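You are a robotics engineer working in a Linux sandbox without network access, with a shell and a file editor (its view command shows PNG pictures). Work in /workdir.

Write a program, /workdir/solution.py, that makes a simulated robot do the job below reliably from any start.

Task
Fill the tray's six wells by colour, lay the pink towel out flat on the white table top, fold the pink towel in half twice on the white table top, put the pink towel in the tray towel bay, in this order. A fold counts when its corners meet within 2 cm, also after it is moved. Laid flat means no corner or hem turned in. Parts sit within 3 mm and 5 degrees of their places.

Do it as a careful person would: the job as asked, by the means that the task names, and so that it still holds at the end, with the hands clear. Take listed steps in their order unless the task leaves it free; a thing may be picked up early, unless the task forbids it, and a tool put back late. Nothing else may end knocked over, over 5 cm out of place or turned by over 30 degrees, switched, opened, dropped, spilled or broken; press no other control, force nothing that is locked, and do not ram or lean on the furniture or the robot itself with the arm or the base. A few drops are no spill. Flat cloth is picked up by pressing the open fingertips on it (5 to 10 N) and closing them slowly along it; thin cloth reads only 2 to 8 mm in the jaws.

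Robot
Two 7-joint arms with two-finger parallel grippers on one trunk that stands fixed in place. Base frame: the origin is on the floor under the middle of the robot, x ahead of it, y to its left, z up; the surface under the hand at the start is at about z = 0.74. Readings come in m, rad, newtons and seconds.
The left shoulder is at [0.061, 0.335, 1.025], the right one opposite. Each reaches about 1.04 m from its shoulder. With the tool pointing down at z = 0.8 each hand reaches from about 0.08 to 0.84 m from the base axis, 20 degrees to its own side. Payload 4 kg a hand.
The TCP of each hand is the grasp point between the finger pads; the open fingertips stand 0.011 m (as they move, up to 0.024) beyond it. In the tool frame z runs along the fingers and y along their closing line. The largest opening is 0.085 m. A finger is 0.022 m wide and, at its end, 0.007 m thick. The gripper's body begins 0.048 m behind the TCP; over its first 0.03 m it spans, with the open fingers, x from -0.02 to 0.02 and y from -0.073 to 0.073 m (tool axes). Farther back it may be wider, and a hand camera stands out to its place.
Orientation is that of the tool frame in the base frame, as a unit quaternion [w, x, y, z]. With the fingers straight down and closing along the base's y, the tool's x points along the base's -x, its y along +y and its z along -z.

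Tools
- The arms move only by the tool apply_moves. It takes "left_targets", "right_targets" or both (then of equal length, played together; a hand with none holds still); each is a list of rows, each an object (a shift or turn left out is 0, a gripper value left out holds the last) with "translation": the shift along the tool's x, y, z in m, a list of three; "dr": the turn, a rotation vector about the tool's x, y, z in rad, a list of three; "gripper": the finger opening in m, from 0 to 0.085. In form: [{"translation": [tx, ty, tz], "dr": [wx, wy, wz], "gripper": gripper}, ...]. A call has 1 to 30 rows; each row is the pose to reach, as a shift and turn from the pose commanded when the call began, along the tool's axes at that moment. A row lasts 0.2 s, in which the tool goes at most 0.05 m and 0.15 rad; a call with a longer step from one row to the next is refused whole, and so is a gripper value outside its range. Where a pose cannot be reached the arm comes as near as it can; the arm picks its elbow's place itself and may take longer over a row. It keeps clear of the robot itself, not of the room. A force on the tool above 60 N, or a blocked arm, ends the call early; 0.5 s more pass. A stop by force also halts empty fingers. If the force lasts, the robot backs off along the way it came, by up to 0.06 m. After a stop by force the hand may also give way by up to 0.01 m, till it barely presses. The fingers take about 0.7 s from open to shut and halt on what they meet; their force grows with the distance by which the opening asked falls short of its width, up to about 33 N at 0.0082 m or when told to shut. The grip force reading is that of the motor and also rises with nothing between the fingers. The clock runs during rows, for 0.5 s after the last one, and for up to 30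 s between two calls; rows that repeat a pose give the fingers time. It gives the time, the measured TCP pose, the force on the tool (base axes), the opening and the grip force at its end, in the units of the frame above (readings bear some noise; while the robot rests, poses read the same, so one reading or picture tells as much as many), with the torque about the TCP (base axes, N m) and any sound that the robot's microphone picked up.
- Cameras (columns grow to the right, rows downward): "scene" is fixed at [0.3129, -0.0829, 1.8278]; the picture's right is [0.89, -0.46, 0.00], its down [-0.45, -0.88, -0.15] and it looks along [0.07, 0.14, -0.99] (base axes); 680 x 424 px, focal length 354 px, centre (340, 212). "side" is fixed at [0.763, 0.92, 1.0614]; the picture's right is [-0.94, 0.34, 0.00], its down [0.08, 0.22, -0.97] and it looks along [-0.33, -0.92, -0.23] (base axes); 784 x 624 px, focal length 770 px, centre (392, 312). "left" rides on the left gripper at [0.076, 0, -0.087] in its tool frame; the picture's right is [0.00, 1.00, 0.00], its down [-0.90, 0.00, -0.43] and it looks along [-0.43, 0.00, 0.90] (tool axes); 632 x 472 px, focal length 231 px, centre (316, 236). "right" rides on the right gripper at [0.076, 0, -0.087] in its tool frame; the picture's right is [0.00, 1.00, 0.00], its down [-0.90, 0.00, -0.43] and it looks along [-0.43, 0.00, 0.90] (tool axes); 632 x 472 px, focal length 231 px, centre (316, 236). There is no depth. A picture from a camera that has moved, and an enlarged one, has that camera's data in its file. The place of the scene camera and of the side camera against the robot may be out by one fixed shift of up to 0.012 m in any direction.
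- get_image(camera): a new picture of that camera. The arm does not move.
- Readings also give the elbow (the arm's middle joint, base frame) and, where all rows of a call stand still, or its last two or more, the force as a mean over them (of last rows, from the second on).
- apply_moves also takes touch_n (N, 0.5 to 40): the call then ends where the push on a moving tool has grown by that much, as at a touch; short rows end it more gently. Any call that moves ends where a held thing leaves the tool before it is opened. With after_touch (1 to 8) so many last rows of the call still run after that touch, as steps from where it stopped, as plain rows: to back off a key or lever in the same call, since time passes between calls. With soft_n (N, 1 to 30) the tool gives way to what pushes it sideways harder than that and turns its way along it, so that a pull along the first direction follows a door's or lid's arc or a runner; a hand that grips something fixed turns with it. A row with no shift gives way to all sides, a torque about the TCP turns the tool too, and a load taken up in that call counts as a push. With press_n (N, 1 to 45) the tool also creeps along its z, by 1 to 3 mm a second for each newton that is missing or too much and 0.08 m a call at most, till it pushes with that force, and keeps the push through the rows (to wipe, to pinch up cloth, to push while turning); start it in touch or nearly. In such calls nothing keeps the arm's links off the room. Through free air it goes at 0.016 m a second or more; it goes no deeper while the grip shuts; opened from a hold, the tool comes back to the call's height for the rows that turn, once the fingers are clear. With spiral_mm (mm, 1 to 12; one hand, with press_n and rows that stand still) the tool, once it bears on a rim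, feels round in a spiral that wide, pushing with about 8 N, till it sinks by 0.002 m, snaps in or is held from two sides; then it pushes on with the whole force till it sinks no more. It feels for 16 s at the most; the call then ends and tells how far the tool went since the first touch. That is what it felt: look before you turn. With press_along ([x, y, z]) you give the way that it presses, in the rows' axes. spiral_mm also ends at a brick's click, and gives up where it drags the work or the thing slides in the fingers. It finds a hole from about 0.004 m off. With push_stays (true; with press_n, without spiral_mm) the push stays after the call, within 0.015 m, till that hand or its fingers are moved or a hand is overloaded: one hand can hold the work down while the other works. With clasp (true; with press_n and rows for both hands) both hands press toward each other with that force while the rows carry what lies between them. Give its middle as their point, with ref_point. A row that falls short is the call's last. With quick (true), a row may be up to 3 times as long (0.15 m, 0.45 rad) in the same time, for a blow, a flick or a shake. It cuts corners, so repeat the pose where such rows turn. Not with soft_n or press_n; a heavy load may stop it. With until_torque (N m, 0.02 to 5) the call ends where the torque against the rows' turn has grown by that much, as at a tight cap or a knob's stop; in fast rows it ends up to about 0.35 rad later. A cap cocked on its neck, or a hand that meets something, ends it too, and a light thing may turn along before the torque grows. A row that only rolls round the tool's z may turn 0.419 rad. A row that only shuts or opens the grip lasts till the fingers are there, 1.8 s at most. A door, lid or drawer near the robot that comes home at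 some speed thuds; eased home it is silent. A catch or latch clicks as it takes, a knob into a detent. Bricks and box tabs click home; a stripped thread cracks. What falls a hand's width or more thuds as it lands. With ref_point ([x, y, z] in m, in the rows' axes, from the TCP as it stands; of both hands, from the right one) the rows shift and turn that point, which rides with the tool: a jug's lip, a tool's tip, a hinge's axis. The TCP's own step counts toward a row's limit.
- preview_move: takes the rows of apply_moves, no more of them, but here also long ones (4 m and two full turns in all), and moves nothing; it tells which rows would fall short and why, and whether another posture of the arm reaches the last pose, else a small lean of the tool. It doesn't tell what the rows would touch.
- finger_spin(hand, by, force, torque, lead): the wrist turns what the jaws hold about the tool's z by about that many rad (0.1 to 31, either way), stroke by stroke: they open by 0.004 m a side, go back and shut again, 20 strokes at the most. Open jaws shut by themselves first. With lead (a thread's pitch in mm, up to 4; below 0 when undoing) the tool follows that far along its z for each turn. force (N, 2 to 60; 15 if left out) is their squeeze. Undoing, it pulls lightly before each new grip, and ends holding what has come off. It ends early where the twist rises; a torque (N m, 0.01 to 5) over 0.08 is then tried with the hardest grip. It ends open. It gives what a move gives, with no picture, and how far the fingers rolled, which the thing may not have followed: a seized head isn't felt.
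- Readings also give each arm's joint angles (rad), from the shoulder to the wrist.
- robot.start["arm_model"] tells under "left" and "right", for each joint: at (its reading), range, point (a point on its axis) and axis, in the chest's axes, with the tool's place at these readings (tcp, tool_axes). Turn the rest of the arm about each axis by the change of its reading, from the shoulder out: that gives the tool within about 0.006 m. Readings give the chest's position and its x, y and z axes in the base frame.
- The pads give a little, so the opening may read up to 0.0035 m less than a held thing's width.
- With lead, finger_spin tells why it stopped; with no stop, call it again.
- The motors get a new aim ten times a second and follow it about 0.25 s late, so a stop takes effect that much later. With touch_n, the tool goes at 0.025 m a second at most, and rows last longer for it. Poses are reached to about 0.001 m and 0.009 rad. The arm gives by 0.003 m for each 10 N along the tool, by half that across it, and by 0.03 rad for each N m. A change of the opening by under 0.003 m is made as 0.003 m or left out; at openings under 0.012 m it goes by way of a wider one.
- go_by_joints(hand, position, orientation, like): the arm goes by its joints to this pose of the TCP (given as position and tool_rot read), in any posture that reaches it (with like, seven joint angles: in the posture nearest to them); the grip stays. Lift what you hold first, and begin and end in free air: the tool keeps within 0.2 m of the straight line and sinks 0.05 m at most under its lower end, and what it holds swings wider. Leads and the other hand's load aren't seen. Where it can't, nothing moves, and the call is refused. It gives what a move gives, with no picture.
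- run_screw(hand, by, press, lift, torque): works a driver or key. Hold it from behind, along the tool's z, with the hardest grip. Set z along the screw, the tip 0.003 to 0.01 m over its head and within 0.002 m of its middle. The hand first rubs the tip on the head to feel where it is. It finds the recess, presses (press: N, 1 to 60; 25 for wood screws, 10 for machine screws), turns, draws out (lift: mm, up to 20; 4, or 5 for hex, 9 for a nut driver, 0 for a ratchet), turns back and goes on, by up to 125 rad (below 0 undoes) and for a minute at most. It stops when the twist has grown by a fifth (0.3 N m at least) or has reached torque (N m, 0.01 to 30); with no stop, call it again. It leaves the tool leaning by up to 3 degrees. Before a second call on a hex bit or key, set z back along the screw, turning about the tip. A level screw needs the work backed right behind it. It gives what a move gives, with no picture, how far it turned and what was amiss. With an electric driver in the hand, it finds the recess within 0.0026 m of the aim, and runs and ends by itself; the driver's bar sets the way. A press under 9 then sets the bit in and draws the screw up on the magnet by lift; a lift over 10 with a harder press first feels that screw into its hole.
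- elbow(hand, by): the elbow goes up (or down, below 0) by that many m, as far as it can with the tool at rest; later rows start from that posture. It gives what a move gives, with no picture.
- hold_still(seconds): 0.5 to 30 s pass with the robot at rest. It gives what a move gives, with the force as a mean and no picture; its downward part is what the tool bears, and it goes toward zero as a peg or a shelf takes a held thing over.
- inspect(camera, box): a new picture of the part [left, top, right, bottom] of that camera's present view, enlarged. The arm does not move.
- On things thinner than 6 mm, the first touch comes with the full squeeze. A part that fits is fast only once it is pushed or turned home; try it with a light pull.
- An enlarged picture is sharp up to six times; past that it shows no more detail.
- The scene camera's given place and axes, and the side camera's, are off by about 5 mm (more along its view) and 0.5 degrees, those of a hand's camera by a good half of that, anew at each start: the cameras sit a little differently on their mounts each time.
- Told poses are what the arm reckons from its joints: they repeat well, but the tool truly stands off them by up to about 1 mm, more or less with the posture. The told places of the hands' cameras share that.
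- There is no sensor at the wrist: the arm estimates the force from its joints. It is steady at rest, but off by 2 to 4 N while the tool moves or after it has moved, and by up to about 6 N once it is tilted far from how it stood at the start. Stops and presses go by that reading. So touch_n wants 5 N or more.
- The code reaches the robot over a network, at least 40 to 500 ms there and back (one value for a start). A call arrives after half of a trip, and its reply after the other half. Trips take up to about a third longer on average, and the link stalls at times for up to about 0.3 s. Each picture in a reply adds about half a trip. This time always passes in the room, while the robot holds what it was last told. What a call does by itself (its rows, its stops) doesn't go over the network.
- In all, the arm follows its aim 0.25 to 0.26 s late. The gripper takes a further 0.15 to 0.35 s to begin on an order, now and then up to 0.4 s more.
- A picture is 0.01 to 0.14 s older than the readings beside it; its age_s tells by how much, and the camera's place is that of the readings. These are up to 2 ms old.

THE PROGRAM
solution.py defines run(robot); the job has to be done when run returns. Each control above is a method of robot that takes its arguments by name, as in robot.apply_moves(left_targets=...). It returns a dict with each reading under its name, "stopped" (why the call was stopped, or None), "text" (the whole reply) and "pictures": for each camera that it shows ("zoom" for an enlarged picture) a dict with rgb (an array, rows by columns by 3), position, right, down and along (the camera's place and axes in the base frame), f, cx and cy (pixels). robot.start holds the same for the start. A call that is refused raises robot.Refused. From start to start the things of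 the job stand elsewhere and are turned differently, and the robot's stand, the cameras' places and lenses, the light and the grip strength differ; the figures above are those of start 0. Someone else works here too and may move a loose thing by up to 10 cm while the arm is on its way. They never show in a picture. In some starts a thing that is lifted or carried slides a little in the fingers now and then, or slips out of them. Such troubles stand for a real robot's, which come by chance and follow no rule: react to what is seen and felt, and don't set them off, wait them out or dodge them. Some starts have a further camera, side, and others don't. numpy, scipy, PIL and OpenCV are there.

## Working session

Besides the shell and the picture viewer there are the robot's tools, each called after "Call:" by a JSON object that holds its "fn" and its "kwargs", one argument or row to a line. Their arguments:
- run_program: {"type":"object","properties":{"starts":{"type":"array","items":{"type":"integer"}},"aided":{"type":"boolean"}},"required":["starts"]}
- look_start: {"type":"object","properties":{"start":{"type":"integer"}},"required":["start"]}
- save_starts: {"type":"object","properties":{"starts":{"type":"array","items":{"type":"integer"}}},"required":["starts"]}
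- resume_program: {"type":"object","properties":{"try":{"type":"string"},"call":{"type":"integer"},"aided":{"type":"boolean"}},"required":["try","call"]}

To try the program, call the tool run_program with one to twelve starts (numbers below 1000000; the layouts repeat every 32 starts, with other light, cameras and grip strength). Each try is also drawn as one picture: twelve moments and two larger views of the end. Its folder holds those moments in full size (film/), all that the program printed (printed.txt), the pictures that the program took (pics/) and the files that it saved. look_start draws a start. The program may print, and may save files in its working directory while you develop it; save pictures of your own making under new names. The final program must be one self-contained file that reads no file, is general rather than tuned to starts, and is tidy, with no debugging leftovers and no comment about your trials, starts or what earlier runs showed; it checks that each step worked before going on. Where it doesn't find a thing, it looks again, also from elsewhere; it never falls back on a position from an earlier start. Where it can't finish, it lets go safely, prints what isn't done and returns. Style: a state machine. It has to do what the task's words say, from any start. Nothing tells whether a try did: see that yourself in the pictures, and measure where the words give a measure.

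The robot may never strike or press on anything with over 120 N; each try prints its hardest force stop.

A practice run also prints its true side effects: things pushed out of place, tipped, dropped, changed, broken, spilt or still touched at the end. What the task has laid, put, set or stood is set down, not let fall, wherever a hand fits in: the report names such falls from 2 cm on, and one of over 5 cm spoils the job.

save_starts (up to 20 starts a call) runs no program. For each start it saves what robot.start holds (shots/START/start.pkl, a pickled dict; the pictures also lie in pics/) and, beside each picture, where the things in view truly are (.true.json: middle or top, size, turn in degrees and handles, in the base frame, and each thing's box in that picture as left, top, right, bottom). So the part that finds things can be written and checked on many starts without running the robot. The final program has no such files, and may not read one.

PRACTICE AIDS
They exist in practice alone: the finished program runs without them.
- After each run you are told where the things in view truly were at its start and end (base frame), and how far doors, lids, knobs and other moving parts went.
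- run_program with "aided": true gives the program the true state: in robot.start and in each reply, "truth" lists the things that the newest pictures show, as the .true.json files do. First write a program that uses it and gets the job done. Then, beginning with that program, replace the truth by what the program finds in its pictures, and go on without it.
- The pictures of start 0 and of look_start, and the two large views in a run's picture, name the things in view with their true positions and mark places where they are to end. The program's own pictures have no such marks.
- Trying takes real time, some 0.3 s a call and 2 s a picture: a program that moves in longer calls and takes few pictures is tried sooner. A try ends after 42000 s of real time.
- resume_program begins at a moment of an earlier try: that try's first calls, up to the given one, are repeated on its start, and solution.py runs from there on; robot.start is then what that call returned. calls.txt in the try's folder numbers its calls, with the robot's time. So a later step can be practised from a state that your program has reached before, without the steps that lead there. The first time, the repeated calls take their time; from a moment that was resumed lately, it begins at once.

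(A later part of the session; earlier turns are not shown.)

Call:
{"fn": "run_program", "kwargs": {
  "starts": [80,81,82,83,84,85,86,87,88,89,90,91],
  "aided": true
}}

```text
start 80: the program ran to its end; ended at 1471 s after 992 calls; force stops 0; side effects: none; picture: runs/097_start80/film.png
truly, at the start (base frame, m): green mask cup middle [0.558, 0.335, 0.763], turned 116.0 degrees; orange scrub pot middle [0.564, 0.213, 0.765], turned 90.0 degrees; blue toner flask middle [0.7, -0.042, 0.783], turned 0.0 degrees; black charcoal tub middle [0.637, -0.018, 0.766], turned -179.0 degrees; red balm stick middle [0.515, -0.053, 0.771], turned 52.0 degrees; purple face roller middle [0.697, 0.376, 0.796], turned 14.0 degrees; pink towel middle [0.763, 0.166, 0.758], its own corners [[0.772, 0.177, 0.743], [0.874, 0.125, 0.748], [0.655, 0.101, 0.743], [0.749, 0.292, 0.743]], 38% lying open; white table top top [0.608, -0.306, 0.74], turned 90.0 degrees; tray towel bay top [0.39, 0.175, 0.745], turned 90.0 degrees; facial tray middle [0.39, 0.219, 0.752], turned -90.0 degrees; roller holder middle [0.648, 0.344, 0.753], turned -90.0 degrees
truly, at the end (base frame, m): green mask cup middle [0.465, 0.324, 0.768], turned 116.0 degrees; orange scrub pot middle [0.402, 0.343, 0.77], turned 119.0 degrees; blue toner flask middle [0.36, 0.301, 0.788], turned -14.0 degrees; black charcoal tub middle [0.305, 0.317, 0.771], turned -60.0 degrees; red balm stick middle [0.342, 0.348, 0.776], turned 127.0 degrees; purple face roller middle [0.411, 0.294, 0.801], turned 0.0 degrees; pink towel middle [0.392, 0.164, 0.758], its own corners [[0.476, 0.09, 0.754], [0.458, 0.086, 0.749], [0.462, 0.097, 0.748], [0.469, 0.092, 0.765]], 27% lying open;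 white table top top [0.608, -0.306, 0.74], turned 90.0 degrees; tray towel bay top [0.39, 0.175, 0.745], turned 90.0 degrees; folded grey t-shirt middle [0.462, -0.84, 0.769], turned -89.0 degrees; folded grey t-shirt middle [0.479, -0.835, 0.749], turned -91.0 degrees; facial tray middle [0.39, 0.219, 0.752], turned -90.0 degrees

start 81: the program ran to its end; ended at 2312 s after 1394 calls; force stops 0; side effects: none; picture: runs/097_start81/film.png
truly, at the start (base frame, m): green mask cup middle [0.503, 0.418, 0.763], turned -94.0 degrees; orange scrub pot middle [0.483, 0.278, 0.765], turned 87.0 degrees; blue toner flask middle [0.545, -0.03, 0.783], turned -178.0 degrees; black charcoal tub middle [0.533, 0.17, 0.766], turned -114.0 degrees; red balm stick middle [0.543, 0.268, 0.771], turned -74.0 degrees; purple face roller middle [0.712, 0.409, 0.796], turned 163.0 degrees; pink towel middle [0.74, 0.197, 0.759], its own corners [[0.755, 0.204, 0.743], [0.859, 0.183, 0.75], [0.655, 0.112, 0.743], [0.723, 0.304, 0.751]], 36% lying open; white table top top [0.558, -0.256, 0.74], turned 90.0 degrees; tray towel bay top [0.34, 0.225, 0.745], turned 90.0 degrees; facial tray middle [0.34, 0.269, 0.752], turned -90.0 degrees; roller holder middle [0.598, 0.393, 0.753], turned -90.0 degrees
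truly, at the end (base frame, m): green mask cup middle [0.415, 0.373, 0.768], turned -94.0 degrees; orange scrub pot middle [0.352, 0.393, 0.77], turned 102.0 degrees; blue toner flask middle [0.311, 0.351, 0.788], turned -177.0 degrees; black charcoal tub middle [0.255, 0.366, 0.771], turned -53.0 degrees; red balm stick middle [0.292, 0.398, 0.776], turned -28.0 degrees; purple face roller middle [0.362, 0.344, 0.801], turned 180.0 degrees; pink towel middle [0.497, -0.091, 0.744], its own corners [[0.656, -0.243, 0.743], [0.648, 0.067, 0.749], [0.342, 0.035, 0.751], [0.349, -0.253, 0.743]], 98% lying open; white table top top [0.558, -0.256, 0.74], turned 90.0 degrees; tray towel bay top [0.34, 0.225, 0.745], turned 90.0 degrees; folded grey t-shirt middle [0.412, -0.79, 0.769], turned -89.0 degrees; folded grey t-shirt middle [0.429, -0.785, 0.749], turned -91.0 degrees; facial tray middle [0.34, 0.269, 0.752], turned -90.0 degrees; roller holder middle [0.598, 0.393, 0.753], turned -90.0 degrees

start 82: the program ran to its end; ended at 2315 s after 1570 calls; force stops 0; side effects: none; picture: runs/097_start82/film.png
truly, at the start (base frame, m): green mask cup middle [0.57, 0.319, 0.763], turned -73.0 degrees; orange scrub pot middle [0.598, 0.221, 0.765], turned -73.0 degrees; blue toner flask middle [0.617, 0.027, 0.783], turned -94.0 degrees; black charcoal tub middle [0.512, 0.017, 0.766], turned 38.0 degrees; red balm stick middle [0.565, 0.098, 0.771], turned 84.0 degrees; purple face roller middle [0.81, 0.39, 0.796], turned 39.0 degrees; pink towel middle [0.79, 0.198, 0.759], its own corners [[0.803, 0.211, 0.743], [0.9, 0.153, 0.748], [0.688, 0.125, 0.743], [0.773, 0.325, 0.744]], 36% lying open; white table top top [0.608, -0.256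, 0.74], turned 90.0 degrees; tray towel bay top [0.39, 0.225, 0.745], turned 90.0 degrees; roller holder middle [0.648, 0.394, 0.753], turned -90.0 degrees; facial tray middle [0.39, 0.269, 0.752], turned -90.0 degrees
truly, at the end (base frame, m): green mask cup middle [0.463, 0.373, 0.768], turned -73.0 degrees; orange scrub pot middle [0.401, 0.393, 0.77], turned -42.0 degrees; blue toner flask middle [0.36, 0.35, 0.788], turned -94.0 degrees; black charcoal tub middle [0.305, 0.366, 0.771], turned 83.0 degrees; red balm stick middle [0.341, 0.399, 0.776], turned 174.0 degrees; purple face roller middle [0.411, 0.345, 0.801], turned 0.0 degrees; pink towel middle [0.51, -0.074, 0.749], its own corners [[0.484, -0.069, 0.743], [0.696, -0.004, 0.754], [0.434, -0.076, 0.743], [0.345, -0.2, 0.749]], 57% lying open; white table top top [0.608, -0.256, 0.74], turned 90.0 degrees; tray towel bay top [0.39, 0.225, 0.745], turned 90.0 degrees; folded grey t-shirt middle [0.462, -0.79, 0.769], turned -89.0 degrees; folded grey t-shirt middle [0.479, -0.785, 0.749], turned -91.0 degrees; facial tray middle [0.39, 0.269, 0.752], turned -90.0 degrees

start 83: the program ran to its end; ended at 1998 s after 1241 calls; force stops 0; side effects: none; picture: runs/097_start83/film.png
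truly, at the start (base frame, m): green mask cup middle [0.569, 0.403, 0.763], turned -114.0 degrees; orange scrub pot middle [0.61, 0.303, 0.765], turned -62.0 degrees; blue toner flask middle [0.549, 0.084, 0.783], turned 95.0 degrees; black charcoal tub middle [0.522, 0.014, 0.766], turned 124.0 degrees; red balm stick middle [0.462, 0.086, 0.771], turned 179.0 degrees; purple face roller middle [0.769, 0.411, 0.796], turned 156.0 degrees; pink towel middle [0.76, 0.219, 0.759], its own corners [[0.77, 0.226, 0.743], [0.873, 0.188, 0.748], [0.656, 0.117, 0.743], [0.722, 0.35, 0.743]], 37% lying open; white table top top [0.608, -0.256, 0.74], turned 90.0 degrees; tray towel bay top [0.39, 0.225, 0.745], turned 90.0 degrees; facial tray middle [0.39, 0.269, 0.752], turned -90.0 degrees; roller holder middle [0.648, 0.393, 0.753], turned -90.0 degrees
truly, at the end (base frame, m): green mask cup middle [0.464, 0.374, 0.768], turned -128.0 degrees; orange scrub pot middle [0.402, 0.393, 0.77], turned -45.0 degrees; blue toner flask middle [0.36, 0.351, 0.788], turned 95.0 degrees; black charcoal tub middle [0.304, 0.366, 0.771], turned -174.0 degrees; red balm stick middle [0.342, 0.399, 0.776], turned -76.0 degrees; purple face roller middle [0.412, 0.345, 0.801], turned 180.0 degrees; pink towel middle [0.399, 0.222, 0.757], its own corners [[0.473, 0.151, 0.762], [0.474, 0.154, 0.749], [0.46, 0.138, 0.752], [0.471, 0.142, 0.753]], 27% lying open; white table top top [0.608, -0.256, 0.74], turned 90.0 degrees; tray towel bay top [0.39, 0.224, 0.745], turned 90.0 degrees; folded grey t-shirt middle [0.462, -0.79, 0.769], turned -89.0 degrees; folded grey t-shirt middle [0.479, -0.785, 0.749], turned -91.0 degrees; facial tray middle [0.39, 0.268, 0.752], turned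 -90.0 degrees

start 84: the program ran to its end; ended at 1788 s after 1112 calls; force stops 0; side effects: none; picture: runs/097_start84/film.png
truly, at the start (base frame, m): green mask cup middle [0.565, 0.381, 0.763], turned -90.0 degrees; orange scrub pot middle [0.634, 0.318, 0.765], turned -91.0 degrees; blue toner flask middle [0.561, 0.131, 0.783], turned 2.0 degrees; black charcoal tub middle [0.587, 0.083, 0.766], turned -96.0 degrees; red balm stick middle [0.381, 0.009, 0.771], turned 51.0 degrees; purple face roller middle [0.804, 0.364, 0.796], turned 163.0 degrees; pink towel middle [0.781, 0.204, 0.759], its own corners [[0.79, 0.216, 0.743], [0.891, 0.165, 0.747], [0.676, 0.138, 0.743], [0.759, 0.334, 0.743]], 37% lying open; white table top top [0.608, -0.256, 0.74], turned 90.0 degrees; tray towel bay top [0.39, 0.225, 0.745], turned 90.0 degrees; facial tray middle [0.39, 0.269, 0.752], turned -90.0 degrees; roller holder middle [0.648, 0.394, 0.753], turned -90.0 degrees
truly, at the end (base frame, m): green mask cup middle [0.463, 0.374, 0.768], turned -90.0 degrees; orange scrub pot middle [0.401, 0.392, 0.77], turned -76.0 degrees; blue toner flask middle [0.36, 0.351, 0.788], turned -12.0 degrees; black charcoal tub middle [0.305, 0.367, 0.771], turned -50.0 degrees; red balm stick middle [0.342, 0.398, 0.776], turned -174.0 degrees; purple face roller middle [0.412, 0.345, 0.801], turned -180.0 degrees; pink towel middle [0.401, 0.214, 0.757], its own corners [[0.471, 0.132, 0.757], [0.467, 0.126, 0.75], [0.472, 0.147, 0.748], [0.468, 0.136, 0.763]], 26% lying open; white table top top [0.608, -0.256, 0.74], turned 90.0 degrees; tray towel bay top [0.39, 0.225, 0.745], turned 90.0 degrees; folded grey t-shirt middle [0.462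, -0.79, 0.769], turned -89.0 degrees; folded grey t-shirt middle [0.479, -0.785, 0.749], turned -91.0 degrees; facial tray middle [0.39, 0.269, 0.752], turned -90.0 degrees

start 85: the program ran to its end; ended at 2329 s after 1528 calls; force stops 0; side effects: none; picture: runs/097_start85/film.png
truly, at the start (base frame, m): green mask cup middle [0.502, 0.398, 0.763], turned -109.0 degrees; orange scrub pot middle [0.501, 0.253, 0.765], turned -117.0 degrees; blue toner flask middle [0.518, 0.166, 0.783], turned 152.0 degrees; black charcoal tub middle [0.549, -0.117, 0.766], turned 99.0 degrees; red balm stick middle [0.613, -0.103, 0.771], turned -82.0 degrees; purple face roller middle [0.668, 0.011, 0.796], turned 70.0 degrees; pink towel middle [0.713, 0.125, 0.759], its own corners [[0.723, 0.132, 0.743], [0.825, 0.089, 0.745], [0.602, 0.029, 0.743], [0.684, 0.255, 0.743]], 37% lying open; white table top top [0.558, -0.306, 0.74], turned 90.0 degrees; tray towel bay top [0.34, 0.175, 0.745], turned 90.0 degrees; facial tray middle [0.34, 0.219, 0.752], turned -90.0 degrees; roller holder middle [0.598, 0.344, 0.753], turned -90.0 degrees
truly, at the end (base frame, m): green mask cup middle [0.414, 0.323, 0.768], turned -124.0 degrees; orange scrub pot middle [0.353, 0.343, 0.77], turned -86.0 degrees; blue toner flask middle [0.31, 0.301, 0.788], turned 137.0 degrees; black charcoal tub middle [0.256, 0.317, 0.771], turned 69.0 degrees; red balm stick middle [0.292, 0.349, 0.776], turned -15.0 degrees; purple face roller middle [0.362, 0.295, 0.801], turned 165.0 degrees; pink towel middle [0.529, -0.14, 0.746], its own corners [[0.607, 0.007, 0.759], [0.603, 0.022, 0.746], [0.608, -0.289, 0.743], [0.6, -0.301, 0.755]], 52% lying open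; white table top top [0.558, -0.306, 0.74], turned 90.0 degrees; tray towel bay top [0.34, 0.175, 0.745], turned 90.0 degrees; folded grey t-shirt middle [0.412, -0.84, 0.769], turned -89.0 degrees; folded grey t-shirt middle [0.429, -0.835, 0.749], turned -91.0 degrees; facial tray middle [0.34, 0.219, 0.752], turned -90.0 degrees; roller holder middle [0.598, 0.344, 0.753], turned -90.0 degrees

start 86: the program ran to its end; ended at 2174 s after 1200 calls; force stops 0; side effects: none; picture: runs/097_start86/film.png
truly, at the start (base frame, m): green mask cup middle [0.501, 0.262, 0.763], turned -99.0 degrees; orange scrub pot middle [0.547, 0.19, 0.765], turned -2.0 degrees; blue toner flask middle [0.604, 0.245, 0.783], turned -102.0 degrees; black charcoal tub middle [0.367, -0.149, 0.766], turned -146.0 degrees; red balm stick middle [0.656, 0.015, 0.771], turned 93.0 degrees; purple face roller middle [0.597, 0.319, 0.8], turned -93.0 degrees; pink towel middle [0.735, 0.117, 0.758], its own corners [[0.75, 0.122, 0.743], [0.85, 0.086, 0.747], [0.636, 0.041, 0.743], [0.704, 0.244, 0.743]], 37% lying open; white table top top [0.558, -0.356, 0.74], turned 90.0 degrees; tray towel bay top [0.34, 0.125, 0.745], turned 90.0 degrees; roller holder middle [0.597, 0.318, 0.753], turned -93.0 degrees; facial tray middle [0.34, 0.169, 0.752], turned -90.0 degrees
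truly, at the end (base frame, m): green mask cup middle [0.414, 0.274, 0.768], turned -98.0 degrees; orange scrub pot middle [0.352, 0.292, 0.77], turned 27.0 degrees; blue toner flask middle [0.31, 0.251, 0.788], turned -87.0 degrees; black charcoal tub middle [0.256, 0.266, 0.771], turned -97.0 degrees; red balm stick middle [0.292, 0.299, 0.776], turned 80.0 degrees; purple face roller middle [0.362, 0.245, 0.802], turned 165.0 degrees; pink towel middle [0.35, 0.121, 0.758], its own corners [[0.426, 0.055, 0.768], [0.43, 0.043, 0.749], [0.415, 0.043, 0.75], [0.422, 0.056, 0.748]], 26% lying open; white table top top [0.558, -0.356, 0.74], turned 90.0 degrees; tray towel bay top [0.34, 0.125, 0.745], turned 90.0 degrees; folded grey t-shirt middle [0.412, -0.89, 0.769], turned -89.0 degrees; folded grey t-shirt middle [0.429, -0.885, 0.749], turned -91.0 degrees

start 87: the program ran to its end; ended at 1394 s after 888 calls; force stops 0; side effects: none; picture: runs/097_start87/film.png
truly, at the start (base frame, m): green mask cup middle [0.561, 0.341, 0.763], turned -151.0 degrees; orange scrub pot middle [0.584, 0.161, 0.765], turned -79.0 degrees; blue toner flask middle [0.504, 0.022, 0.783], turned -41.0 degrees; black charcoal tub middle [0.519, -0.051, 0.766], turned -156.0 degrees; red balm stick middle [0.556, 0.273, 0.771], turned -169.0 degrees; purple face roller middle [0.78, 0.37, 0.796], turned -158.0 degrees; pink towel middle [0.796, 0.207, 0.758], its own corners [[0.803, 0.219, 0.743], [0.907, 0.18, 0.746], [0.694, 0.099, 0.743], [0.752, 0.336, 0.743]], 35% lying open; white table top top [0.608, -0.256, 0.74], turned 90.0 degrees; tray towel bay top [0.39, 0.225, 0.745], turned 90.0 degrees; facial tray middle [0.39, 0.269, 0.752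], turned -90.0 degrees; roller holder middle [0.648, 0.394, 0.753], turned -90.0 degrees
truly, at the end (base frame, m): green mask cup middle [0.463, 0.373, 0.768], turned 165.0 degrees; orange scrub pot middle [0.401, 0.392, 0.77], turned -48.0 degrees; blue toner flask middle [0.359, 0.351, 0.788], turned -41.0 degrees; black charcoal tub middle [0.304, 0.367, 0.771], turned -96.0 degrees; red balm stick middle [0.341, 0.399, 0.776], turned -154.0 degrees; purple face roller middle [0.412, 0.345, 0.801], turned 180.0 degrees; pink towel middle [0.397, 0.219, 0.758], its own corners [[0.478, 0.154, 0.767], [0.472, 0.151, 0.75], [0.466, 0.143, 0.754], [0.471, 0.14, 0.764]], 25% lying open; white table top top [0.608, -0.256, 0.74], turned 90.0 degrees; tray towel bay top [0.39, 0.225, 0.745], turned 90.0 degrees; folded grey t-shirt middle [0.462, -0.79, 0.769], turned -89.0 degrees; folded grey t-shirt middle [0.479, -0.785, 0.749], turned -91.0 degrees; facial tray middle [0.39, 0.269, 0.752], turned -90.0 degrees

start 88: the program ran to its end; ended at 2312 s after 1713 calls; force stops 0; side effects: none; picture: runs/097_start88/film.png
truly, at the start (base frame, m): green mask cup middle [0.554, 0.418, 0.763], turned 139.0 degrees; orange scrub pot middle [0.545, 0.336, 0.765], turned -76.0 degrees; blue toner flask middle [0.718, 0.095, 0.783], turned -138.0 degrees; black charcoal tub middle [0.552, 0.027, 0.766], turned -38.0 degrees; red balm stick middle [0.665, 0.064, 0.771], turned 38.0 degrees; purple face roller middle [0.613, 0.283, 0.796], turned 13.0 degrees; pink towel middle [0.785, 0.217, 0.759], its own corners [[0.797, 0.225, 0.743], [0.896, 0.179, 0.747], [0.674, 0.115, 0.743], [0.757, 0.348, 0.743]], 37% lying open; white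 table top top [0.608, -0.256, 0.74], turned 90.0 degrees; tray towel bay top [0.39, 0.225, 0.745], turned 90.0 degrees; facial tray middle [0.39, 0.269, 0.752], turned -90.0 degrees; roller holder middle [0.648, 0.394, 0.753], turned -90.0 degrees
truly, at the end (base frame, m): green mask cup middle [0.463, 0.373, 0.768], turned 108.0 degrees; orange scrub pot middle [0.402, 0.392, 0.77], turned -61.0 degrees; blue toner flask middle [0.36, 0.35, 0.788], turned -108.0 degrees; black charcoal tub middle [0.305, 0.366, 0.771], turned 6.0 degrees; red balm stick middle [0.342, 0.398, 0.776], turned -7.0 degrees; purple face roller middle [0.411, 0.345, 0.801], turned 0.0 degrees; pink towel middle [0.526, -0.134, 0.754], its own corners [[0.602, -0.215, 0.756], [0.602, -0.214, 0.744], [0.6, -0.114, 0.771], [0.604, -0.13, 0.772]], 26% lying open; white table top top [0.608, -0.256, 0.74], turned 90.0 degrees; tray towel bay top [0.39, 0.225, 0.745], turned 90.0 degrees; folded grey t-shirt middle [0.462, -0.79, 0.769], turned -89.0 degrees; folded grey t-shirt middle [0.479, -0.785, 0.749], turned -91.0 degrees; facial tray middle [0.39, 0.269, 0.752], turned -90.0 degrees

start 89: the program ran to its end; ended at 1458 s after 784 calls; force stops 0; side effects: none; picture: runs/097_start89/film.png
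truly, at the start (base frame, m): green mask cup middle [0.511, 0.341, 0.763], turned 93.0 degrees; orange scrub pot middle [0.585, 0.051, 0.765], turned -107.0 degrees; blue toner flask middle [0.505, 0.279, 0.783], turned 21.0 degrees; black charcoal tub middle [0.473, -0.002, 0.766], turned 2.0 degrees; red balm stick middle [0.537, 0.143, 0.771], turned -137.0 degrees; purple face roller middle [0.484, 0.433, 0.796], turned 107.0 degrees; pink towel middle [0.74, 0.195, 0.76], its own corners [[0.748, 0.215, 0.743], [0.852, 0.187, 0.751], [0.654, 0.097, 0.743], [0.723, 0.297, 0.757]], 31% lying open; white table top top [0.558, -0.256, 0.74], turned 90.0 degrees; tray towel bay top [0.34, 0.225, 0.745], turned 90.0 degrees; roller holder middle [0.598, 0.393, 0.753], turned -90.0 degrees; facial tray middle [0.34, 0.269, 0.752], turned -90.0 degrees
truly, at the end (base frame, m): green mask cup middle [0.414, 0.373, 0.768], turned 18.0 degrees; orange scrub pot middle [0.352, 0.393, 0.77], turned -62.0 degrees; blue toner flask middle [0.31, 0.351, 0.788], turned -9.0 degrees; black charcoal tub middle [0.254, 0.366, 0.771], turned 66.0 degrees; red balm stick middle [0.291, 0.398, 0.776], turned -92.0 degrees; purple face roller middle [0.362, 0.344, 0.801], turned -180.0 degrees; pink towel middle [0.347, 0.223, 0.759], its own corners [[0.399, 0.146, 0.748], [0.414, 0.133, 0.752], [0.421, 0.145, 0.758], [0.382, 0.136, 0.748]], 28% lying open; white table top top [0.558, -0.256, 0.74], turned 90.0 degrees; tray towel bay top [0.34, 0.225, 0.745], turned 90.0 degrees; folded grey t-shirt middle [0.412, -0.79, 0.769], turned -89.0 degrees; folded grey t-shirt middle [0.429, -0.785, 0.749], turned -91.0 degrees; facial tray middle [0.34, 0.269, 0.752], turned -90.0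 degrees; roller holder middle [0.598, 0.393, 0.753], turned -90.0 degrees

start 90: the program ran to its end; ended at 2116 s after 1441 calls; force stops 0; side effects: none; picture: runs/097_start90/film.png
truly, at the start (base frame, m): green mask cup middle [0.608, 0.46, 0.763], turned -137.0 degrees; orange scrub pot middle [0.642, 0.353, 0.765], turned -99.0 degrees; blue toner flask middle [0.627, 0.266, 0.783], turned 143.0 degrees; black charcoal tub middle [0.489, 0.084, 0.766], turned -66.0 degrees; red balm stick middle [0.581, 0.103, 0.771], turned -141.0 degrees; purple face roller middle [0.662, 0.124, 0.796], turned -103.0 degrees; pink towel middle [0.834, 0.263, 0.758], its own corners [[0.847, 0.273, 0.743], [0.949, 0.237, 0.745], [0.74, 0.187, 0.743], [0.797, 0.383, 0.743]], 35% lying open; white table top top [0.658, -0.206, 0.74], turned 90.0 degrees; tray towel bay top [0.44, 0.275, 0.745], turned 90.0 degrees; facial tray middle [0.44, 0.319, 0.752], turned -90.0 degrees; roller holder middle [0.698, 0.443, 0.753], turned -90.0 degrees
truly, at the end (base frame, m): green mask cup middle [0.513, 0.425, 0.768], turned -139.0 degrees; orange scrub pot middle [0.45, 0.444, 0.77], turned -85.0 degrees; blue toner flask middle [0.409, 0.401, 0.788], turned 113.0 degrees; black charcoal tub middle [0.353, 0.417, 0.771], turned -22.0 degrees; red balm stick middle [0.39, 0.448, 0.776], turned -81.0 degrees; purple face roller middle [0.46, 0.394, 0.801], turned 15.0 degrees; pink towel middle [0.444, 0.273, 0.76], its own corners [[0.513, 0.202, 0.76], [0.519, 0.218, 0.748], [0.518, 0.22, 0.753], [0.514, 0.189, 0.752]], 25% lying open; white table top top [0.658, -0.206, 0.74], turned 90.0 degrees; tray towel bay top [0.439, 0.275, 0.745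], turned 90.0 degrees; folded grey t-shirt middle [0.512, -0.74, 0.769], turned -89.0 degrees; folded grey t-shirt middle [0.529, -0.735, 0.749], turned -91.0 degrees; facial tray middle [0.439, 0.319, 0.752], turned -90.0 degrees

start 91: the program ran to its end; ended at 2313 s after 1465 calls; force stops 0; side effects: none; picture: runs/097_start91/film.png
truly, at the start (base frame, m): green mask cup middle [0.502, 0.338, 0.763], turned 33.0 degrees; orange scrub pot middle [0.539, 0.157, 0.765], turned 9.0 degrees; blue toner flask middle [0.674, 0.356, 0.783], turned 5.0 degrees; black charcoal tub middle [0.587, 0.015, 0.766], turned 110.0 degrees; red balm stick middle [0.589, -0.092, 0.771], turned 169.0 degrees; purple face roller middle [0.573, 0.265, 0.796], turned 75.0 degrees; pink towel middle [0.746, 0.134, 0.759], its own corners [[0.756, 0.145, 0.743], [0.857, 0.094, 0.747], [0.643, 0.069, 0.743], [0.73, 0.261, 0.744]], 37% lying open; white table top top [0.558, -0.306, 0.74], turned 90.0 degrees; tray towel bay top [0.34, 0.175, 0.745], turned 90.0 degrees; facial tray middle [0.34, 0.219, 0.752], turned -90.0 degrees; roller holder middle [0.598, 0.343, 0.753], turned -90.0 degrees
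truly, at the end (base frame, m): green mask cup middle [0.414, 0.323, 0.768], turned 53.0 degrees; orange scrub pot middle [0.352, 0.343, 0.77], turned 40.0 degrees; blue toner flask middle [0.31, 0.3, 0.788], turned -25.0 degrees; black charcoal tub middle [0.255, 0.316, 0.771], turned 125.0 degrees; red balm stick middle [0.292, 0.348, 0.776], turned -86.0 degrees; purple face roller middle [0.362, 0.295, 0.801], turned 0.0 degrees; pink towel middle [0.479, -0.111, 0.754], its own corners [[0.31, -0.149, 0.747], [0.543, -0.182, 0.743], [0.662, -0.096, 0.743], [0.418, -0.216, 0.743]], 41% lying open; white table top top [0.558, -0.306, 0.74], turned 90.0 degrees; tray towel bay top [0.34, 0.174, 0.745], turned 90.0 degrees; folded grey t-shirt middle [0.412, -0.84, 0.769], turned -89.0 degrees; folded grey t-shirt middle [0.429, -0.835, 0.749], turned -91.0 degrees; facial tray middle [0.34, 0.218, 0.752], turned -90.0 degrees; roller holder middle [0.598, 0.343, 0.753], turned -90.0 degrees
```

```bash
cd /workdir
ls runs/097_start80; ls -la runs/097_*/transfers.pkl; cat dev/src/70*
```

```text
calls.txt
film
film.png
k01_wells.pkl
k02_relief.pkl
k03_relief.pkl
k04_relief.pkl
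k05_relief.pkl
k06_relief.pkl
k07_corner.pkl
k08_corner.pkl
k09_relief.pkl
k10_corner.pkl
k11_corner.pkl
k12_corner.pkl
k13_corner.pkl
k14_corner.pkl
k15_corner.pkl
k16_relief.pkl
k17_corner.pkl
k18_relief.pkl
k19_relief.pkl
k20_relief.pkl
k21_relief.pkl
k22_relief.pkl
k23_relief.pkl
k24_relief.pkl
k25_relief.pkl
k26_relief.pkl
k27_corner.pkl
k28_corner.pkl
k29_relief.pkl
k30_corner.pkl
k31_corner.pkl
k32_corner.pkl
k33_corner.pkl
k34_corner.pkl
k35_corner.pkl
k36_relief.pkl
k37_corner.pkl
k38_relief.pkl
k39_relief.pkl
k40_relief.pkl
k41_corner.pkl
k42_corner.pkl
k43_relief.pkl
k44_corner.pkl
k45_corner.pkl
k46_corner.pkl
k47_corner.pkl
k48_corner.pkl
k49_corner.pkl
k50_relief.pkl
k51_corner.pkl
k52_relief.pkl
k53_corner.pkl
k54_wells.pkl
log.txt
pics
printed.txt
solution.py
transfers.pkl
-rw-r--r-- 1 agent agent 28119 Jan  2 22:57 runs/097_start80/transfers.pkl
-rw-r--r-- 1 agent agent 11162 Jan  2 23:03 runs/097_start81/transfers.pkl
-rw-r--r-- 1 agent agent 22426 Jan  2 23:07 runs/097_start82/transfers.pkl
-rw-r--r-- 1 agent agent 28017 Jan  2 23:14 runs/097_start83/transfers.pkl
-rw-r--r-- 1 agent agent 28068 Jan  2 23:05 runs/097_start84/transfers.pkl
-rw-r--r-- 1 agent agent 16794 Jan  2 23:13 runs/097_start85/transfers.pkl
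-rw-r--r-- 1 agent agent 28017 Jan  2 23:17 runs/097_start86/transfers.pkl
-rw-r--r-- 1 agent agent 28119 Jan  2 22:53 runs/097_start87/transfers.pkl
-rw-r--r-- 1 agent agent 25242 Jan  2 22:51 runs/097_start88/transfers.pkl
-rw-r--r-- 1 agent agent 28119 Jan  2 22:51 runs/097_start89/transfers.pkl
-rw-r--r-- 1 agent agent 28068 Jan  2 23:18 runs/097_start90/transfers.pkl
-rw-r--r-- 1 agent agent 13978 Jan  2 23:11 runs/097_start91/transfers.pkl


# ------------------------------------------------------------------ folding and stowing the towel

CREASE_X = 0.45         # where the first fold's crease is set down
# In the second fold the inner layer goes round a smaller bend than the outer one and ends up
# further out. The first fold is laid askew, so that each end of the towel takes half of that.
FAN = 0.017
SKEW = 0.0085
PAIR_LIMIT = 0.0145     # for the two corners of an end, as they will lie after the second fold
CORNER_LIMITS = (0.017, 0.018, 0.019)       # for any two corners of the first packet, the second, and later ones
LAYINGS = 6             # of the upper layer, in one first fold

TOP_INSET, TOP_SIDE_INSET = 0.004, 0.016                            # the pinch on the upper layer
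PEEL = ((0.10, 0.115), (0.15, 0.12), (0.18, 0.10))
LAY = ((0.15, 0.122), (0.11, 0.118), (0.075, 0.098), (0.047, 0.064), (0.031, 0.024))
END_INSET, END_OPENING, END_LANDING = 0.039, 0.046, 0.066           # the pinch on two layers
STACK_GAP, STACK_SIDE_INSET, STACK_OPENING, STACK_LEAN, STACK_FORCE = 0.010, 0.070, 0.072, 0.24, 14.0
END_FORCE = 7.5
STROKE = ((0.13, 0.10), (0.13, 0.034), (0.10, 0.028), (0.053, 0.027), (0.028, 0.030), (0.012, 0.09))
STROKE_LANES = ((0.038, 0.11), (0.13, 0.075, 0.02))
LIFT = ((0.035, 0.05, 0.25), (0.08, 0.11, 0.25), (0.13, 0.19, 0.25))
STOW = ((0.105, 0.19, 0.9), (0.110, 0.135, 0.9), (0.122, 0.108, 0.9), (0.100, 0.078, 0.9), (0.076, 0.052, 0.9),
        (0.060, 0.032, 0.7), (0.050, 0.022, 0.3))
SIDE_INSET = 0.050
END_APEX = (0.100, 0.098)                                           # along the strip and above the table
ONE_LAYER, TWO_LAYERS, FOUR_LAYERS = 0.0049, 0.0075, 0.0080         # bounds of the jaws' readings


def arc(start, end, apex, shares):
    """Places on half an ellipse from one place up and over to another."""
    shares = np.asarray(shares)[:, None]
    return start + (end - start) * (1 - np.cos(shares * math.pi)) / 2 + UP * apex * np.sin(shares * math.pi)


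class Folder:
    """The states that fold the towel and put it in the bay. The first fold makes a strip that
    runs along to_left and is open towards to_far."""

    def __init__(self, cloth, wells):
        self.cloth, self.arms, self.eyes, self.wells = cloth, cloth.arms, cloth.eyes, wells
        self.table_z = cloth.table_z
        self.to_left = self.to_far = None
        self.under = self.over = None   # the corners of the strip's layers, by side
        self.inset = None               # of the pinch on the upper layer, by side
        self.layings = self.end_pinches = self.packets = 0
        self.strokes = []
        self.stack = None               # the packet's corners: the lower two, the top one, and others that show
        self.stowed = False

    def take_bearings(self, corners):
        self.to_left = unit(corners[1] - corners[0] + corners[2] - corners[3])
        self.to_far = -left_of(self.to_left)

    def set_cameras(self):
        """Both cameras look at a corner of the flat towel from the same place; the right one is set to agree."""
        cloth, seen = self.cloth, {}
        corners = cloth.latest.oblong()[0]
        self.take_bearings(corners)
        ident(corners)
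        for other, hand in (HANDS[::-1], HANDS):
            cloth.fly({other: cloth.aside(other)})
            cloth.fly({hand: self.at_corner("left", corners[1], 0.045, 0.082, hand=hand).but(grip=PINCH_OPENING)})
            seen[hand] = self.corners_near("left", corners[1], 1, hand=hand)
        if all(len(found) == 1 for found in seen.values()) and norm(seen["right"][0] - seen["left"][0]) < 0.01:
            note('right camera', (seen["right"][0] - seen["left"][0]) * 1000)
            self.eyes.mount["right"][:3] -= at_height(seen["right"][0] - seen["left"][0], 0.0) @ self.eyes.whole["right"].told_axes
        cloth.fly({"right": cloth.aside("right")})
        return "first fold"

    def first_fold(self):
        """Both hands lift the towel by its middle line and draw it down onto the table, crease first."""
        cloth, arms, place = self.cloth, self.arms, self.cloth.place
        corners = cloth.latest.oblong()[0]
        spots = {"left": corners[1:3].mean(0) - 0.04 * self.to_left, "right": corners[::3].mean(0) + 0.04 * self.to_left}
        yaws = {h: nearest_turn(closing_yaw(self.to_far), arms.middle_yaw(h, spots[h]), math.pi) for h in HANDS}
        cloth.pinch({h: arms.leant_into_reach(h, tips_at(spots[h], self.table_z + LAYER, yaws[h], opening=PINCH_OPENING))
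                     for h in HANDS})
        half = norm(spots["left"] - spots["right"]) / 2

        def over(back, up, lean=0.5):
            return {h: tips_at((CREASE_X + back, place[1] + side * half), self.table_z + up,
                               yaws[h] - angle_of(self.to_far), lean * FORWARD) for h, side in SIDES.items()}
        lift = [{h: tips_at(spots[h], self.table_z + up, yaws[h]) for h in HANDS} for up in (0.10, 0.18)]
        arms.go(cloth.within_reach(together([*lift, *turning(lift[-1], over(0.17, 0.18), 4)])), rest=4)
        cloth.check_hold(HANDS)
        arms.go(cloth.within_reach(together(
            [over(*at) for at in ((0.16, 0.14), (0.09, 0.10), (0.06, 0.085), (0.02, 0.05), (0.0, 0.028))])), speed=0.12)
        arms.go({h: arms.aim[h].but(grip=0.026, by=UP * 0.004) for h in HANDS})
        arms.go(cloth.within_reach(together([self.withdrawn(HANDS, 0.03), over(-0.03, 0.14, 0.3)])))
        cloth.towel_at = np.array([CREASE_X + 0.07, place[1]])
        return "check first fold"

    def withdrawn(self, hands, distance):
        return {h: self.arms.aim[h].but(by=-distance * self.arms.aim[h].rot[:, 2]) for h in hands}

    def check_first(self):
        """Sees that the towel is a strip."""
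        cloth = self.cloth
        relief = cloth.relief()
        corners, bulge, dent = relief.oblong()
        sides = norm(np.roll(corners, -1, 0) - corners)
        note('strip?', sides * 1000, bulge * 1000, dent * 1000, [relief.share_above(k * LAYER) for k in (1.5, 3, 4, 5)])
        if np.abs(sides - TOWEL_SIDE / np.array([1, 2, 1, 2])).max() > 0.04 or max(bulge, dent) > 0.025:
            raise Setback("the first fold has gone wrong")
        self.take_bearings(corners)
        self.under, self.over = None, {"left": corners[1], "right": corners[0]}
        self.inset = dict.fromkeys(HANDS, TOP_INSET)
        self.layings = self.end_pinches = 0
        return "compare corners"

    def outward(self, end):
        """The ways that the two hems face at the open corner of an end."""
        return np.array([SIDES[end] * self.to_left, self.to_far])

    def at_corner(self, end, corner, inset, up, opening=0.005, hand=None, side_inset=TOP_SIDE_INSET):
        """The pose with the fingertips inside an open corner and the camera outside it."""
        hand, outward = hand or end, self.outward(end)
        yaw = nearest_turn(angle_of(-outward[0]), self.arms.middle_yaw(hand, corner))
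        return self.arms.leant_into_reach(hand, tips_at(
            corner - [side_inset, inset] @ outward, self.table_z + up, yaw, opening=opening))

    def watching(self, end, corner):
        return self.at_corner(end, corner, 0.045, 0.082)

    def corners_near(self, end, guess, layers, reach=0.03, hand=None):
        """The corners that show near a place, that of the uppermost layer first. A lone one must not be tucked in."""
        hand, z = hand or end, self.table_z + layers * LAYER
        view = self.eyes.close_up(self.eyes.look(hand), hand, at_height(guess + np.outer([-reach - 0.02, reach], [1, 1]), z))
        found = layer_corners(view, guess, self.outward(end), z, reach)
        found = [xy for xy in found if layers > 1 or is_square(view, xy, self.outward(end), z)]
        found = hook(end, view, guess, self.outward(end), layers, reach, found)
        return found

    def top_corner(self, end, guess, hand=None):
        """The corner of the strip's upper layer. One that is known to be the lower layer's is the last choice."""
        found = self.corners_near(end, guess, 2, hand=hand)
        if not found:
            raise Setback("a corner of the towel is not where it should be")
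        return min(found, key=lambda xy: self.under is not None and norm(xy - self.under[end]) < 0.004)

    def pair_offsets(self):
        """From the lower layer's corner to the upper one's at each end, as they will lie after the second fold."""
        left, right = (self.outward(h) @ (self.over[h] - self.under[h]) for h in HANDS)
        return left + [FAN, 0.0], right

    def mark_top_hem(self, right, left, layers):
        """Tells the spreader by which hem, from a corner to the left, it can undo the folds."""
        inset = [CORNER_INSET, HEM_INSET]
        self.cloth.top_hem = (Spot(right - inset @ self.outward("right"), -self.to_far, True, layers * LAYER),
                              Spot(left - inset @ self.outward("left"), -self.to_far, layers == 2, layers * LAYER))

    def compare_corners(self):
        self.cloth.fly({h: self.watching(h, self.over[h]).but(grip=PINCH_OPENING) for h in HANDS})
        self.over = {h: self.top_corner(h, self.over[h]) for h in HANDS}
        if self.under:
            note('pairs', np.array(self.pair_offsets()) * 1000)
            if norm(self.pair_offsets()).max() < PAIR_LIMIT and norm(self.over["left"] - self.under["left"]) < CORNER_LIMITS[0]:
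                return "second fold"
        if self.layings >= LAYINGS:
            self.mark_top_hem(self.over["right"], self.over["left"], 2)
            raise Setback("the first fold's corners do not meet")
        return "match corners"

    def match_corners(self):
        """Both hands lift the upper layer's corners, see the lower ones, and lay them on these."""
        cloth, arms = self.cloth, self.arms
        self.layings += 1
        self.under = None
        cloth.nip({h: self.at_corner(h, self.over[h], self.inset[h], 2 * LAYER, PINCH_OPENING) for h in HANDS})
        tell('pinched1')
        amiss = {h: (arms.width(h) < EMPTY_JAWS) - (arms.width(h) > ONE_LAYER) for h in HANDS}
        if any(amiss.values()):
            self.inset = {h: self.inset[h] + 0.004 * amiss[h] for h in HANDS}
            cloth.let_go(HANDS, 0.05)
            return "compare corners"
        low, half_way = ({h: self.at_corner(h, self.over[h], self.inset[h] + 0.005, up) for h in HANDS} for up in (0.018, 0.04))
        arms.go({h: [half_way[h], self.watching(h, self.over[h])] for h in HANDS}, speed=0.15, rest=1)
        cloth.check_hold(HANDS)
        bared = {h: self.corners_near(h, self.over[h] + 0.005 * self.to_far, 1) for h in HANDS}
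        if not all(bared.values()):     # a hand has lifted both layers
            self.inset = {h: self.inset[h] - 0.004 * (not bared[h]) for h in HANDS}
            arms.go(together([half_way, low]), speed=0.1)
            cloth.let_go(HANDS, 0.05)
            return "compare corners"
        under = {h: bared[h][0] for h in HANDS}
        span = norm(self.over["left"] - self.over["right"])
        self.to_left = unit(under["left"] - under["right"])
        self.to_far = -left_of(self.to_left)
        middle = (under["left"] + under["right"]) / 2 - SKEW * self.to_left
        along = unit(TOWEL_SIDE * self.to_left + 2 * SKEW * self.to_far)
        goals = {h: middle + side * span / 2 * along for h, side in SIDES.items()}
        arms.go({h: [self.at_corner(h, goals[h], *at) for at in PEEL] for h in HANDS}, speed=0.15)
        arms.go({h: [self.at_corner(h, goals[h], *at) for at in LAY] for h in HANDS}, speed=0.1)
        cloth.check_hold(HANDS)
        note('laying', goals)
        tell('held1')
        arms.go({h: arms.aim[h].but(grip=0.05) for h in HANDS})
        arms.go(cloth.within_reach(together([self.withdrawn(HANDS, 0.05)])))
        self.under, self.over = under, goals
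        return "compare corners"

    def along_strip(self, xyz, lean=0.0):
        """The pose of the right hand with its fingertips at a place and its jaws closing along the strip."""
        yaw = nearest_turn(closing_yaw(self.to_left), self.arms.middle_yaw("right", self.over["left"]), math.pi)
        return self.arms.leant_into_reach("right", tips_at(xyz, xyz[2], yaw, lean * self.to_left))

    def second_fold(self):
        """The right hand turns the left end over onto the right end."""
        cloth, arms, tips = self.cloth, self.arms, self.along_strip
        left, right = ((self.under[h] + self.over[h]) / 2 for h in HANDS)
        to_left = self.to_left = unit(left - right)
        to_far = self.to_far = -left_of(to_left)
        low = at_height(left - END_INSET * to_left - SIDE_INSET * to_far, self.table_z + 2 * LAYER)
        top = at_height(low[:2] - END_APEX[0] * to_left, self.table_z + END_APEX[1])
        cloth.fly({"left": cloth.aside("left"), "right": tips(top).but(grip=END_OPENING)})
        patch = cloth.cover_round("right", right, PATCH)[0]
        cloth.nip({"right": arms.leant_into_reach("right", tips_at(low, low[2], tips(low).yaw, opening=END_OPENING))},
                  END_OPENING, END_FORCE)
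        tell('pinched2')
        self.end_pinches += 1
        if arms.width("right") < TWO_LAYERS - 0.001 * (self.end_pinches > 1):
            cloth.let_go(["right"], END_OPENING)
            self.under, self.over = None, {h: xy + 0.01 * to_left for h, xy in self.over.items()}
            return "compare corners"
        rise = arc(low, at_height(2 * top - low, low[2]), top[2] - low[2], np.arange(1, 7) / 12)
        arms.go({"right": [tips(xyz) for xyz in rise]}, speed=0.2, rest=1)
        cloth.check_hold(["right"])
        moved = 0.02 * to_left + cloth.displacement("right", patch, right + 0.02 * to_left, 0.03)
        self.stack = np.array([self.under["right"], self.over["right"]]) + moved
        tell('top2')
        end = at_height(right + moved - SIDE_INSET * to_far + END_LANDING * to_left, self.table_z + 0.035)
        fall = arc(at_height(2 * top - end, end[2]), end, top[2] - end[2], np.arange(7, 13) / 12)
        arms.go({"right": [tips(xyz, 0.96 * min(1.0, k / 5)) for k, xyz in enumerate(fall, 1)]}, speed=0.2)
        cloth.check_hold(["right"])
        tell('held2')
        arms.go({"right": arms.aim["right"].but(by=UP * 0.004, grip=0.030)})
        arms.go({"right": [self.withdrawn(["right"], 0.05)["right"], tips(at_height(end[:2] - 0.05 * to_left, self.table_z + 0.12))]})
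        tell('open2')
        cloth.towel_at = right + moved + 0.075 * (to_left - to_far)
        self.strokes = list(STROKE_LANES)
        self.packets += 1
        return "stroke"

    def stroke(self):
        """The closed fingertips push the end, which the pinch has left turned back, over into its place."""
        self.cloth.fly({"left": self.cloth.aside("left")})
        for lane in self.strokes.pop(0):
            path = [self.along_strip(at_height(self.stack.mean(0) + along * self.to_left - lane * self.to_far, self.table_z + up))
                    for along, up in STROKE]
            self.cloth.fly({"right": path[0].but(grip=0.0)}, height=0.12)
            self.arms.go({"right": path[1:]}, speed=0.09)
            tell('end2')
        return "check second fold"

    @staticmethod
    def is_packet(relief, slack=0.0):
        """Whether the towel is a square of half its side."""
        outline, bulge, dent = relief.oblong()
        sides = norm(np.roll(outline, -1, 0) - outline)
        note('packet?', sides * 1000, bulge * 1000, dent * 1000, np.array([relief.share_above(k * LAYER) for k in (5, 6, 7, 8)]))
        return np.abs(sides - (TOWEL_SIDE / 2 + LAYER)).max() < 0.02 + slack and max(bulge, dent) < 0.018

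    def packet_corners(self, hand, guess, floor=0.0):
        """The corners that show at the packet's open end: the top layer's, and those that stand out under it."""
        other = HANDS[hand == "left"]
        self.cloth.fly({other: self.cloth.aside(other)})
        pose = self.at_corner("right", guess, 0.0, 0.082 + floor, hand=hand, side_inset=0.070)
        self.cloth.fly({hand: pose.but(grip=PINCH_OPENING)})
        return np.array(self.corners_near("right", guess, 3 + floor / LAYER, 0.035, hand))

    def corners_meet(self, slack=0.0):
        gap = norm(self.stack[:, None] - self.stack).max()
        note('packet corners', ((self.stack - self.stack[:2].mean(0)) @ self.outward("right").T * 1000).round().tolist(), 'EST', gap * 1000)
        return hook2(gap) < min(CORNER_LIMITS[:self.packets][-1] + slack, CORNER_LIMITS[-1])

    def check_second(self):
        """Sees that the towel is a square packet and that its four corners meet. The lower two are known
        from before they were covered; the third stands out under the top one, unless that is turned back."""
        relief = self.cloth.relief()
        neat = self.is_packet(relief) and relief.share_above(7 * LAYER) < 0.025
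        seen = self.packet_corners("right", self.stack[:2].mean(0)) if neat else []
        if len(seen) < 2:
            if self.strokes:
                return "stroke"
            raise Setback("the second fold has gone wrong")
        self.stack = np.vstack([self.stack[:2], seen])
        if not self.corners_meet():
            self.mark_top_hem(self.stack[2], self.stack[2] + 0.14 * self.to_left, 4)
            raise Setback("the second fold's corners do not meet")
        return "stow"

    def sight_tray(self):
        self.cloth.fly({"right": self.cloth.aside("right")})
        self.wells.sight_tray()
        return self.wells.tray

    def take_packet(self, hem):
        """The right hand sets one finger on the table before the four hems and the other on the packet,
        and closes. Returns its yaw, or None if it has let go again because the hold is poor."""
        cloth, arms = self.cloth, self.arms
        outline = cloth.latest.outline - hem
        lane = outline[np.abs(outline @ self.to_far) < 0.015]
        outermost = (np.vstack([self.stack - hem, lane]) @ self.to_left).min()
        note('outermost', (lane @ self.to_left).min() * 1000, ((self.stack - hem) @ self.to_left).min() * 1000)
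        middle = hem + (outermost - STACK_GAP + STACK_OPENING / 2) * self.to_left
        yaw = nearest_turn(closing_yaw(self.to_left), arms.middle_yaw("right", (hem + self.wells.tray.top[:2]) / 2), math.pi)
        pose = tips_at(middle, self.table_z + 2 * LAYER, yaw, STACK_LEAN * self.to_left, STACK_OPENING)
        cloth.fly({"left": cloth.aside("left")})
        cloth.nip({"right": arms.leant_into_reach("right", pose)}, STACK_OPENING, STACK_FORCE)
        tell('pinched3')
        if arms.width("right") > FOUR_LAYERS:
            return yaw
        self.release_packet(self.to_left)
        return None

    def release_packet(self, along):
        arms = self.arms
        arms.go({"right": arms.aim["right"].but(by=at_height(-0.010 * along, 0.006), grip=FULL_OPEN)})
        arms.go(self.cloth.within_reach({"right": [self.withdrawn(["right"], 0.04)["right"], arms.aim["right"].but(by=UP * 0.10)]}))

    def stow(self):
        """Lifts the packet by its hems and draws it down into the bay, rolled end first."""
        cloth, arms, tray = self.cloth, self.arms, self.sight_tray()
        hem = self.stack[[0, 1, 2, -1]].mean(0) - STACK_SIDE_INSET * self.to_far
        body = TOWEL_SIDE / 4 * self.to_left + (STACK_SIDE_INSET - TOWEL_SIDE / 4) * self.to_far
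        turn = nearest_turn(angle_of(tray.rot[:2, 1]) - angle_of(self.to_left), 0)
        rot = turn_about(UP * turn)[:2, :2]
        along, end = rot @ self.to_left, tray.place([0.0, BAY_SHIFT])[:2] - rot @ body
        yaw = self.take_packet(hem)
        if yaw is None:
            return "check second fold"
        lift = [tips_at(hem + on * self.to_left, self.table_z + up, yaw, lean * self.to_left) for on, up, lean in LIFT]
        lay = [tips_at(end + on * along, self.table_z + TRAY_FLOOR + up, yaw + turn, lean * along) for on, up, lean in STOW]
        arms.go(cloth.within_reach({"right": lift + [lift[-1].towards(lay[0], k / 4) for k in range(1, 5)]}), speed=0.18, rest=2)
        cloth.check_hold(["right"])
        tell('carried')
        arms.go(cloth.within_reach({"right": lay[1:]}), speed=0.1)
        tell('held3')
        self.release_packet(along)
        tell('stowed')
        self.stack = end + (self.stack - hem) @ rot.T
        self.to_left, self.to_far = along, rot @ self.to_far
        cloth.towel_at = end + rot @ body
        return "check bay"

    def check_bay(self):
        """Sees that the packet lies inside the bay, and that its corners still meet."""
        self.stowed = False
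        tray = self.sight_tray()
        relief = self.cloth.relief()
        note('in bay', (np.abs(tray.local(relief.outline) - [0.0, BAY_SHIFT]).max(0)) * 1000, (tray.local(relief.middle) - [0.0, BAY_SHIFT]) * 1000)
        if not self.is_packet(relief, 0.005) or not tray.in_bay(relief.outline, 0.006).all():
            raise Setback("the towel does not lie neatly in the bay")
        seen = self.packet_corners("left", relief.oblong()[0][0] - 0.005 * (self.to_far - self.to_left), TRAY_FLOOR)
        if len(seen) < 2:
            raise Setback("a corner of the towel is turned back")
        moved = seen[[0, -1]].mean(0) - self.stack[[2, -1]].mean(0)
        self.stack = np.vstack([self.stack[:2] + moved, seen])
        if not self.corners_meet(slack=0.001):
            raise Setback("the towel's corners no longer meet")
        self.stowed = True
        return "check all"
```

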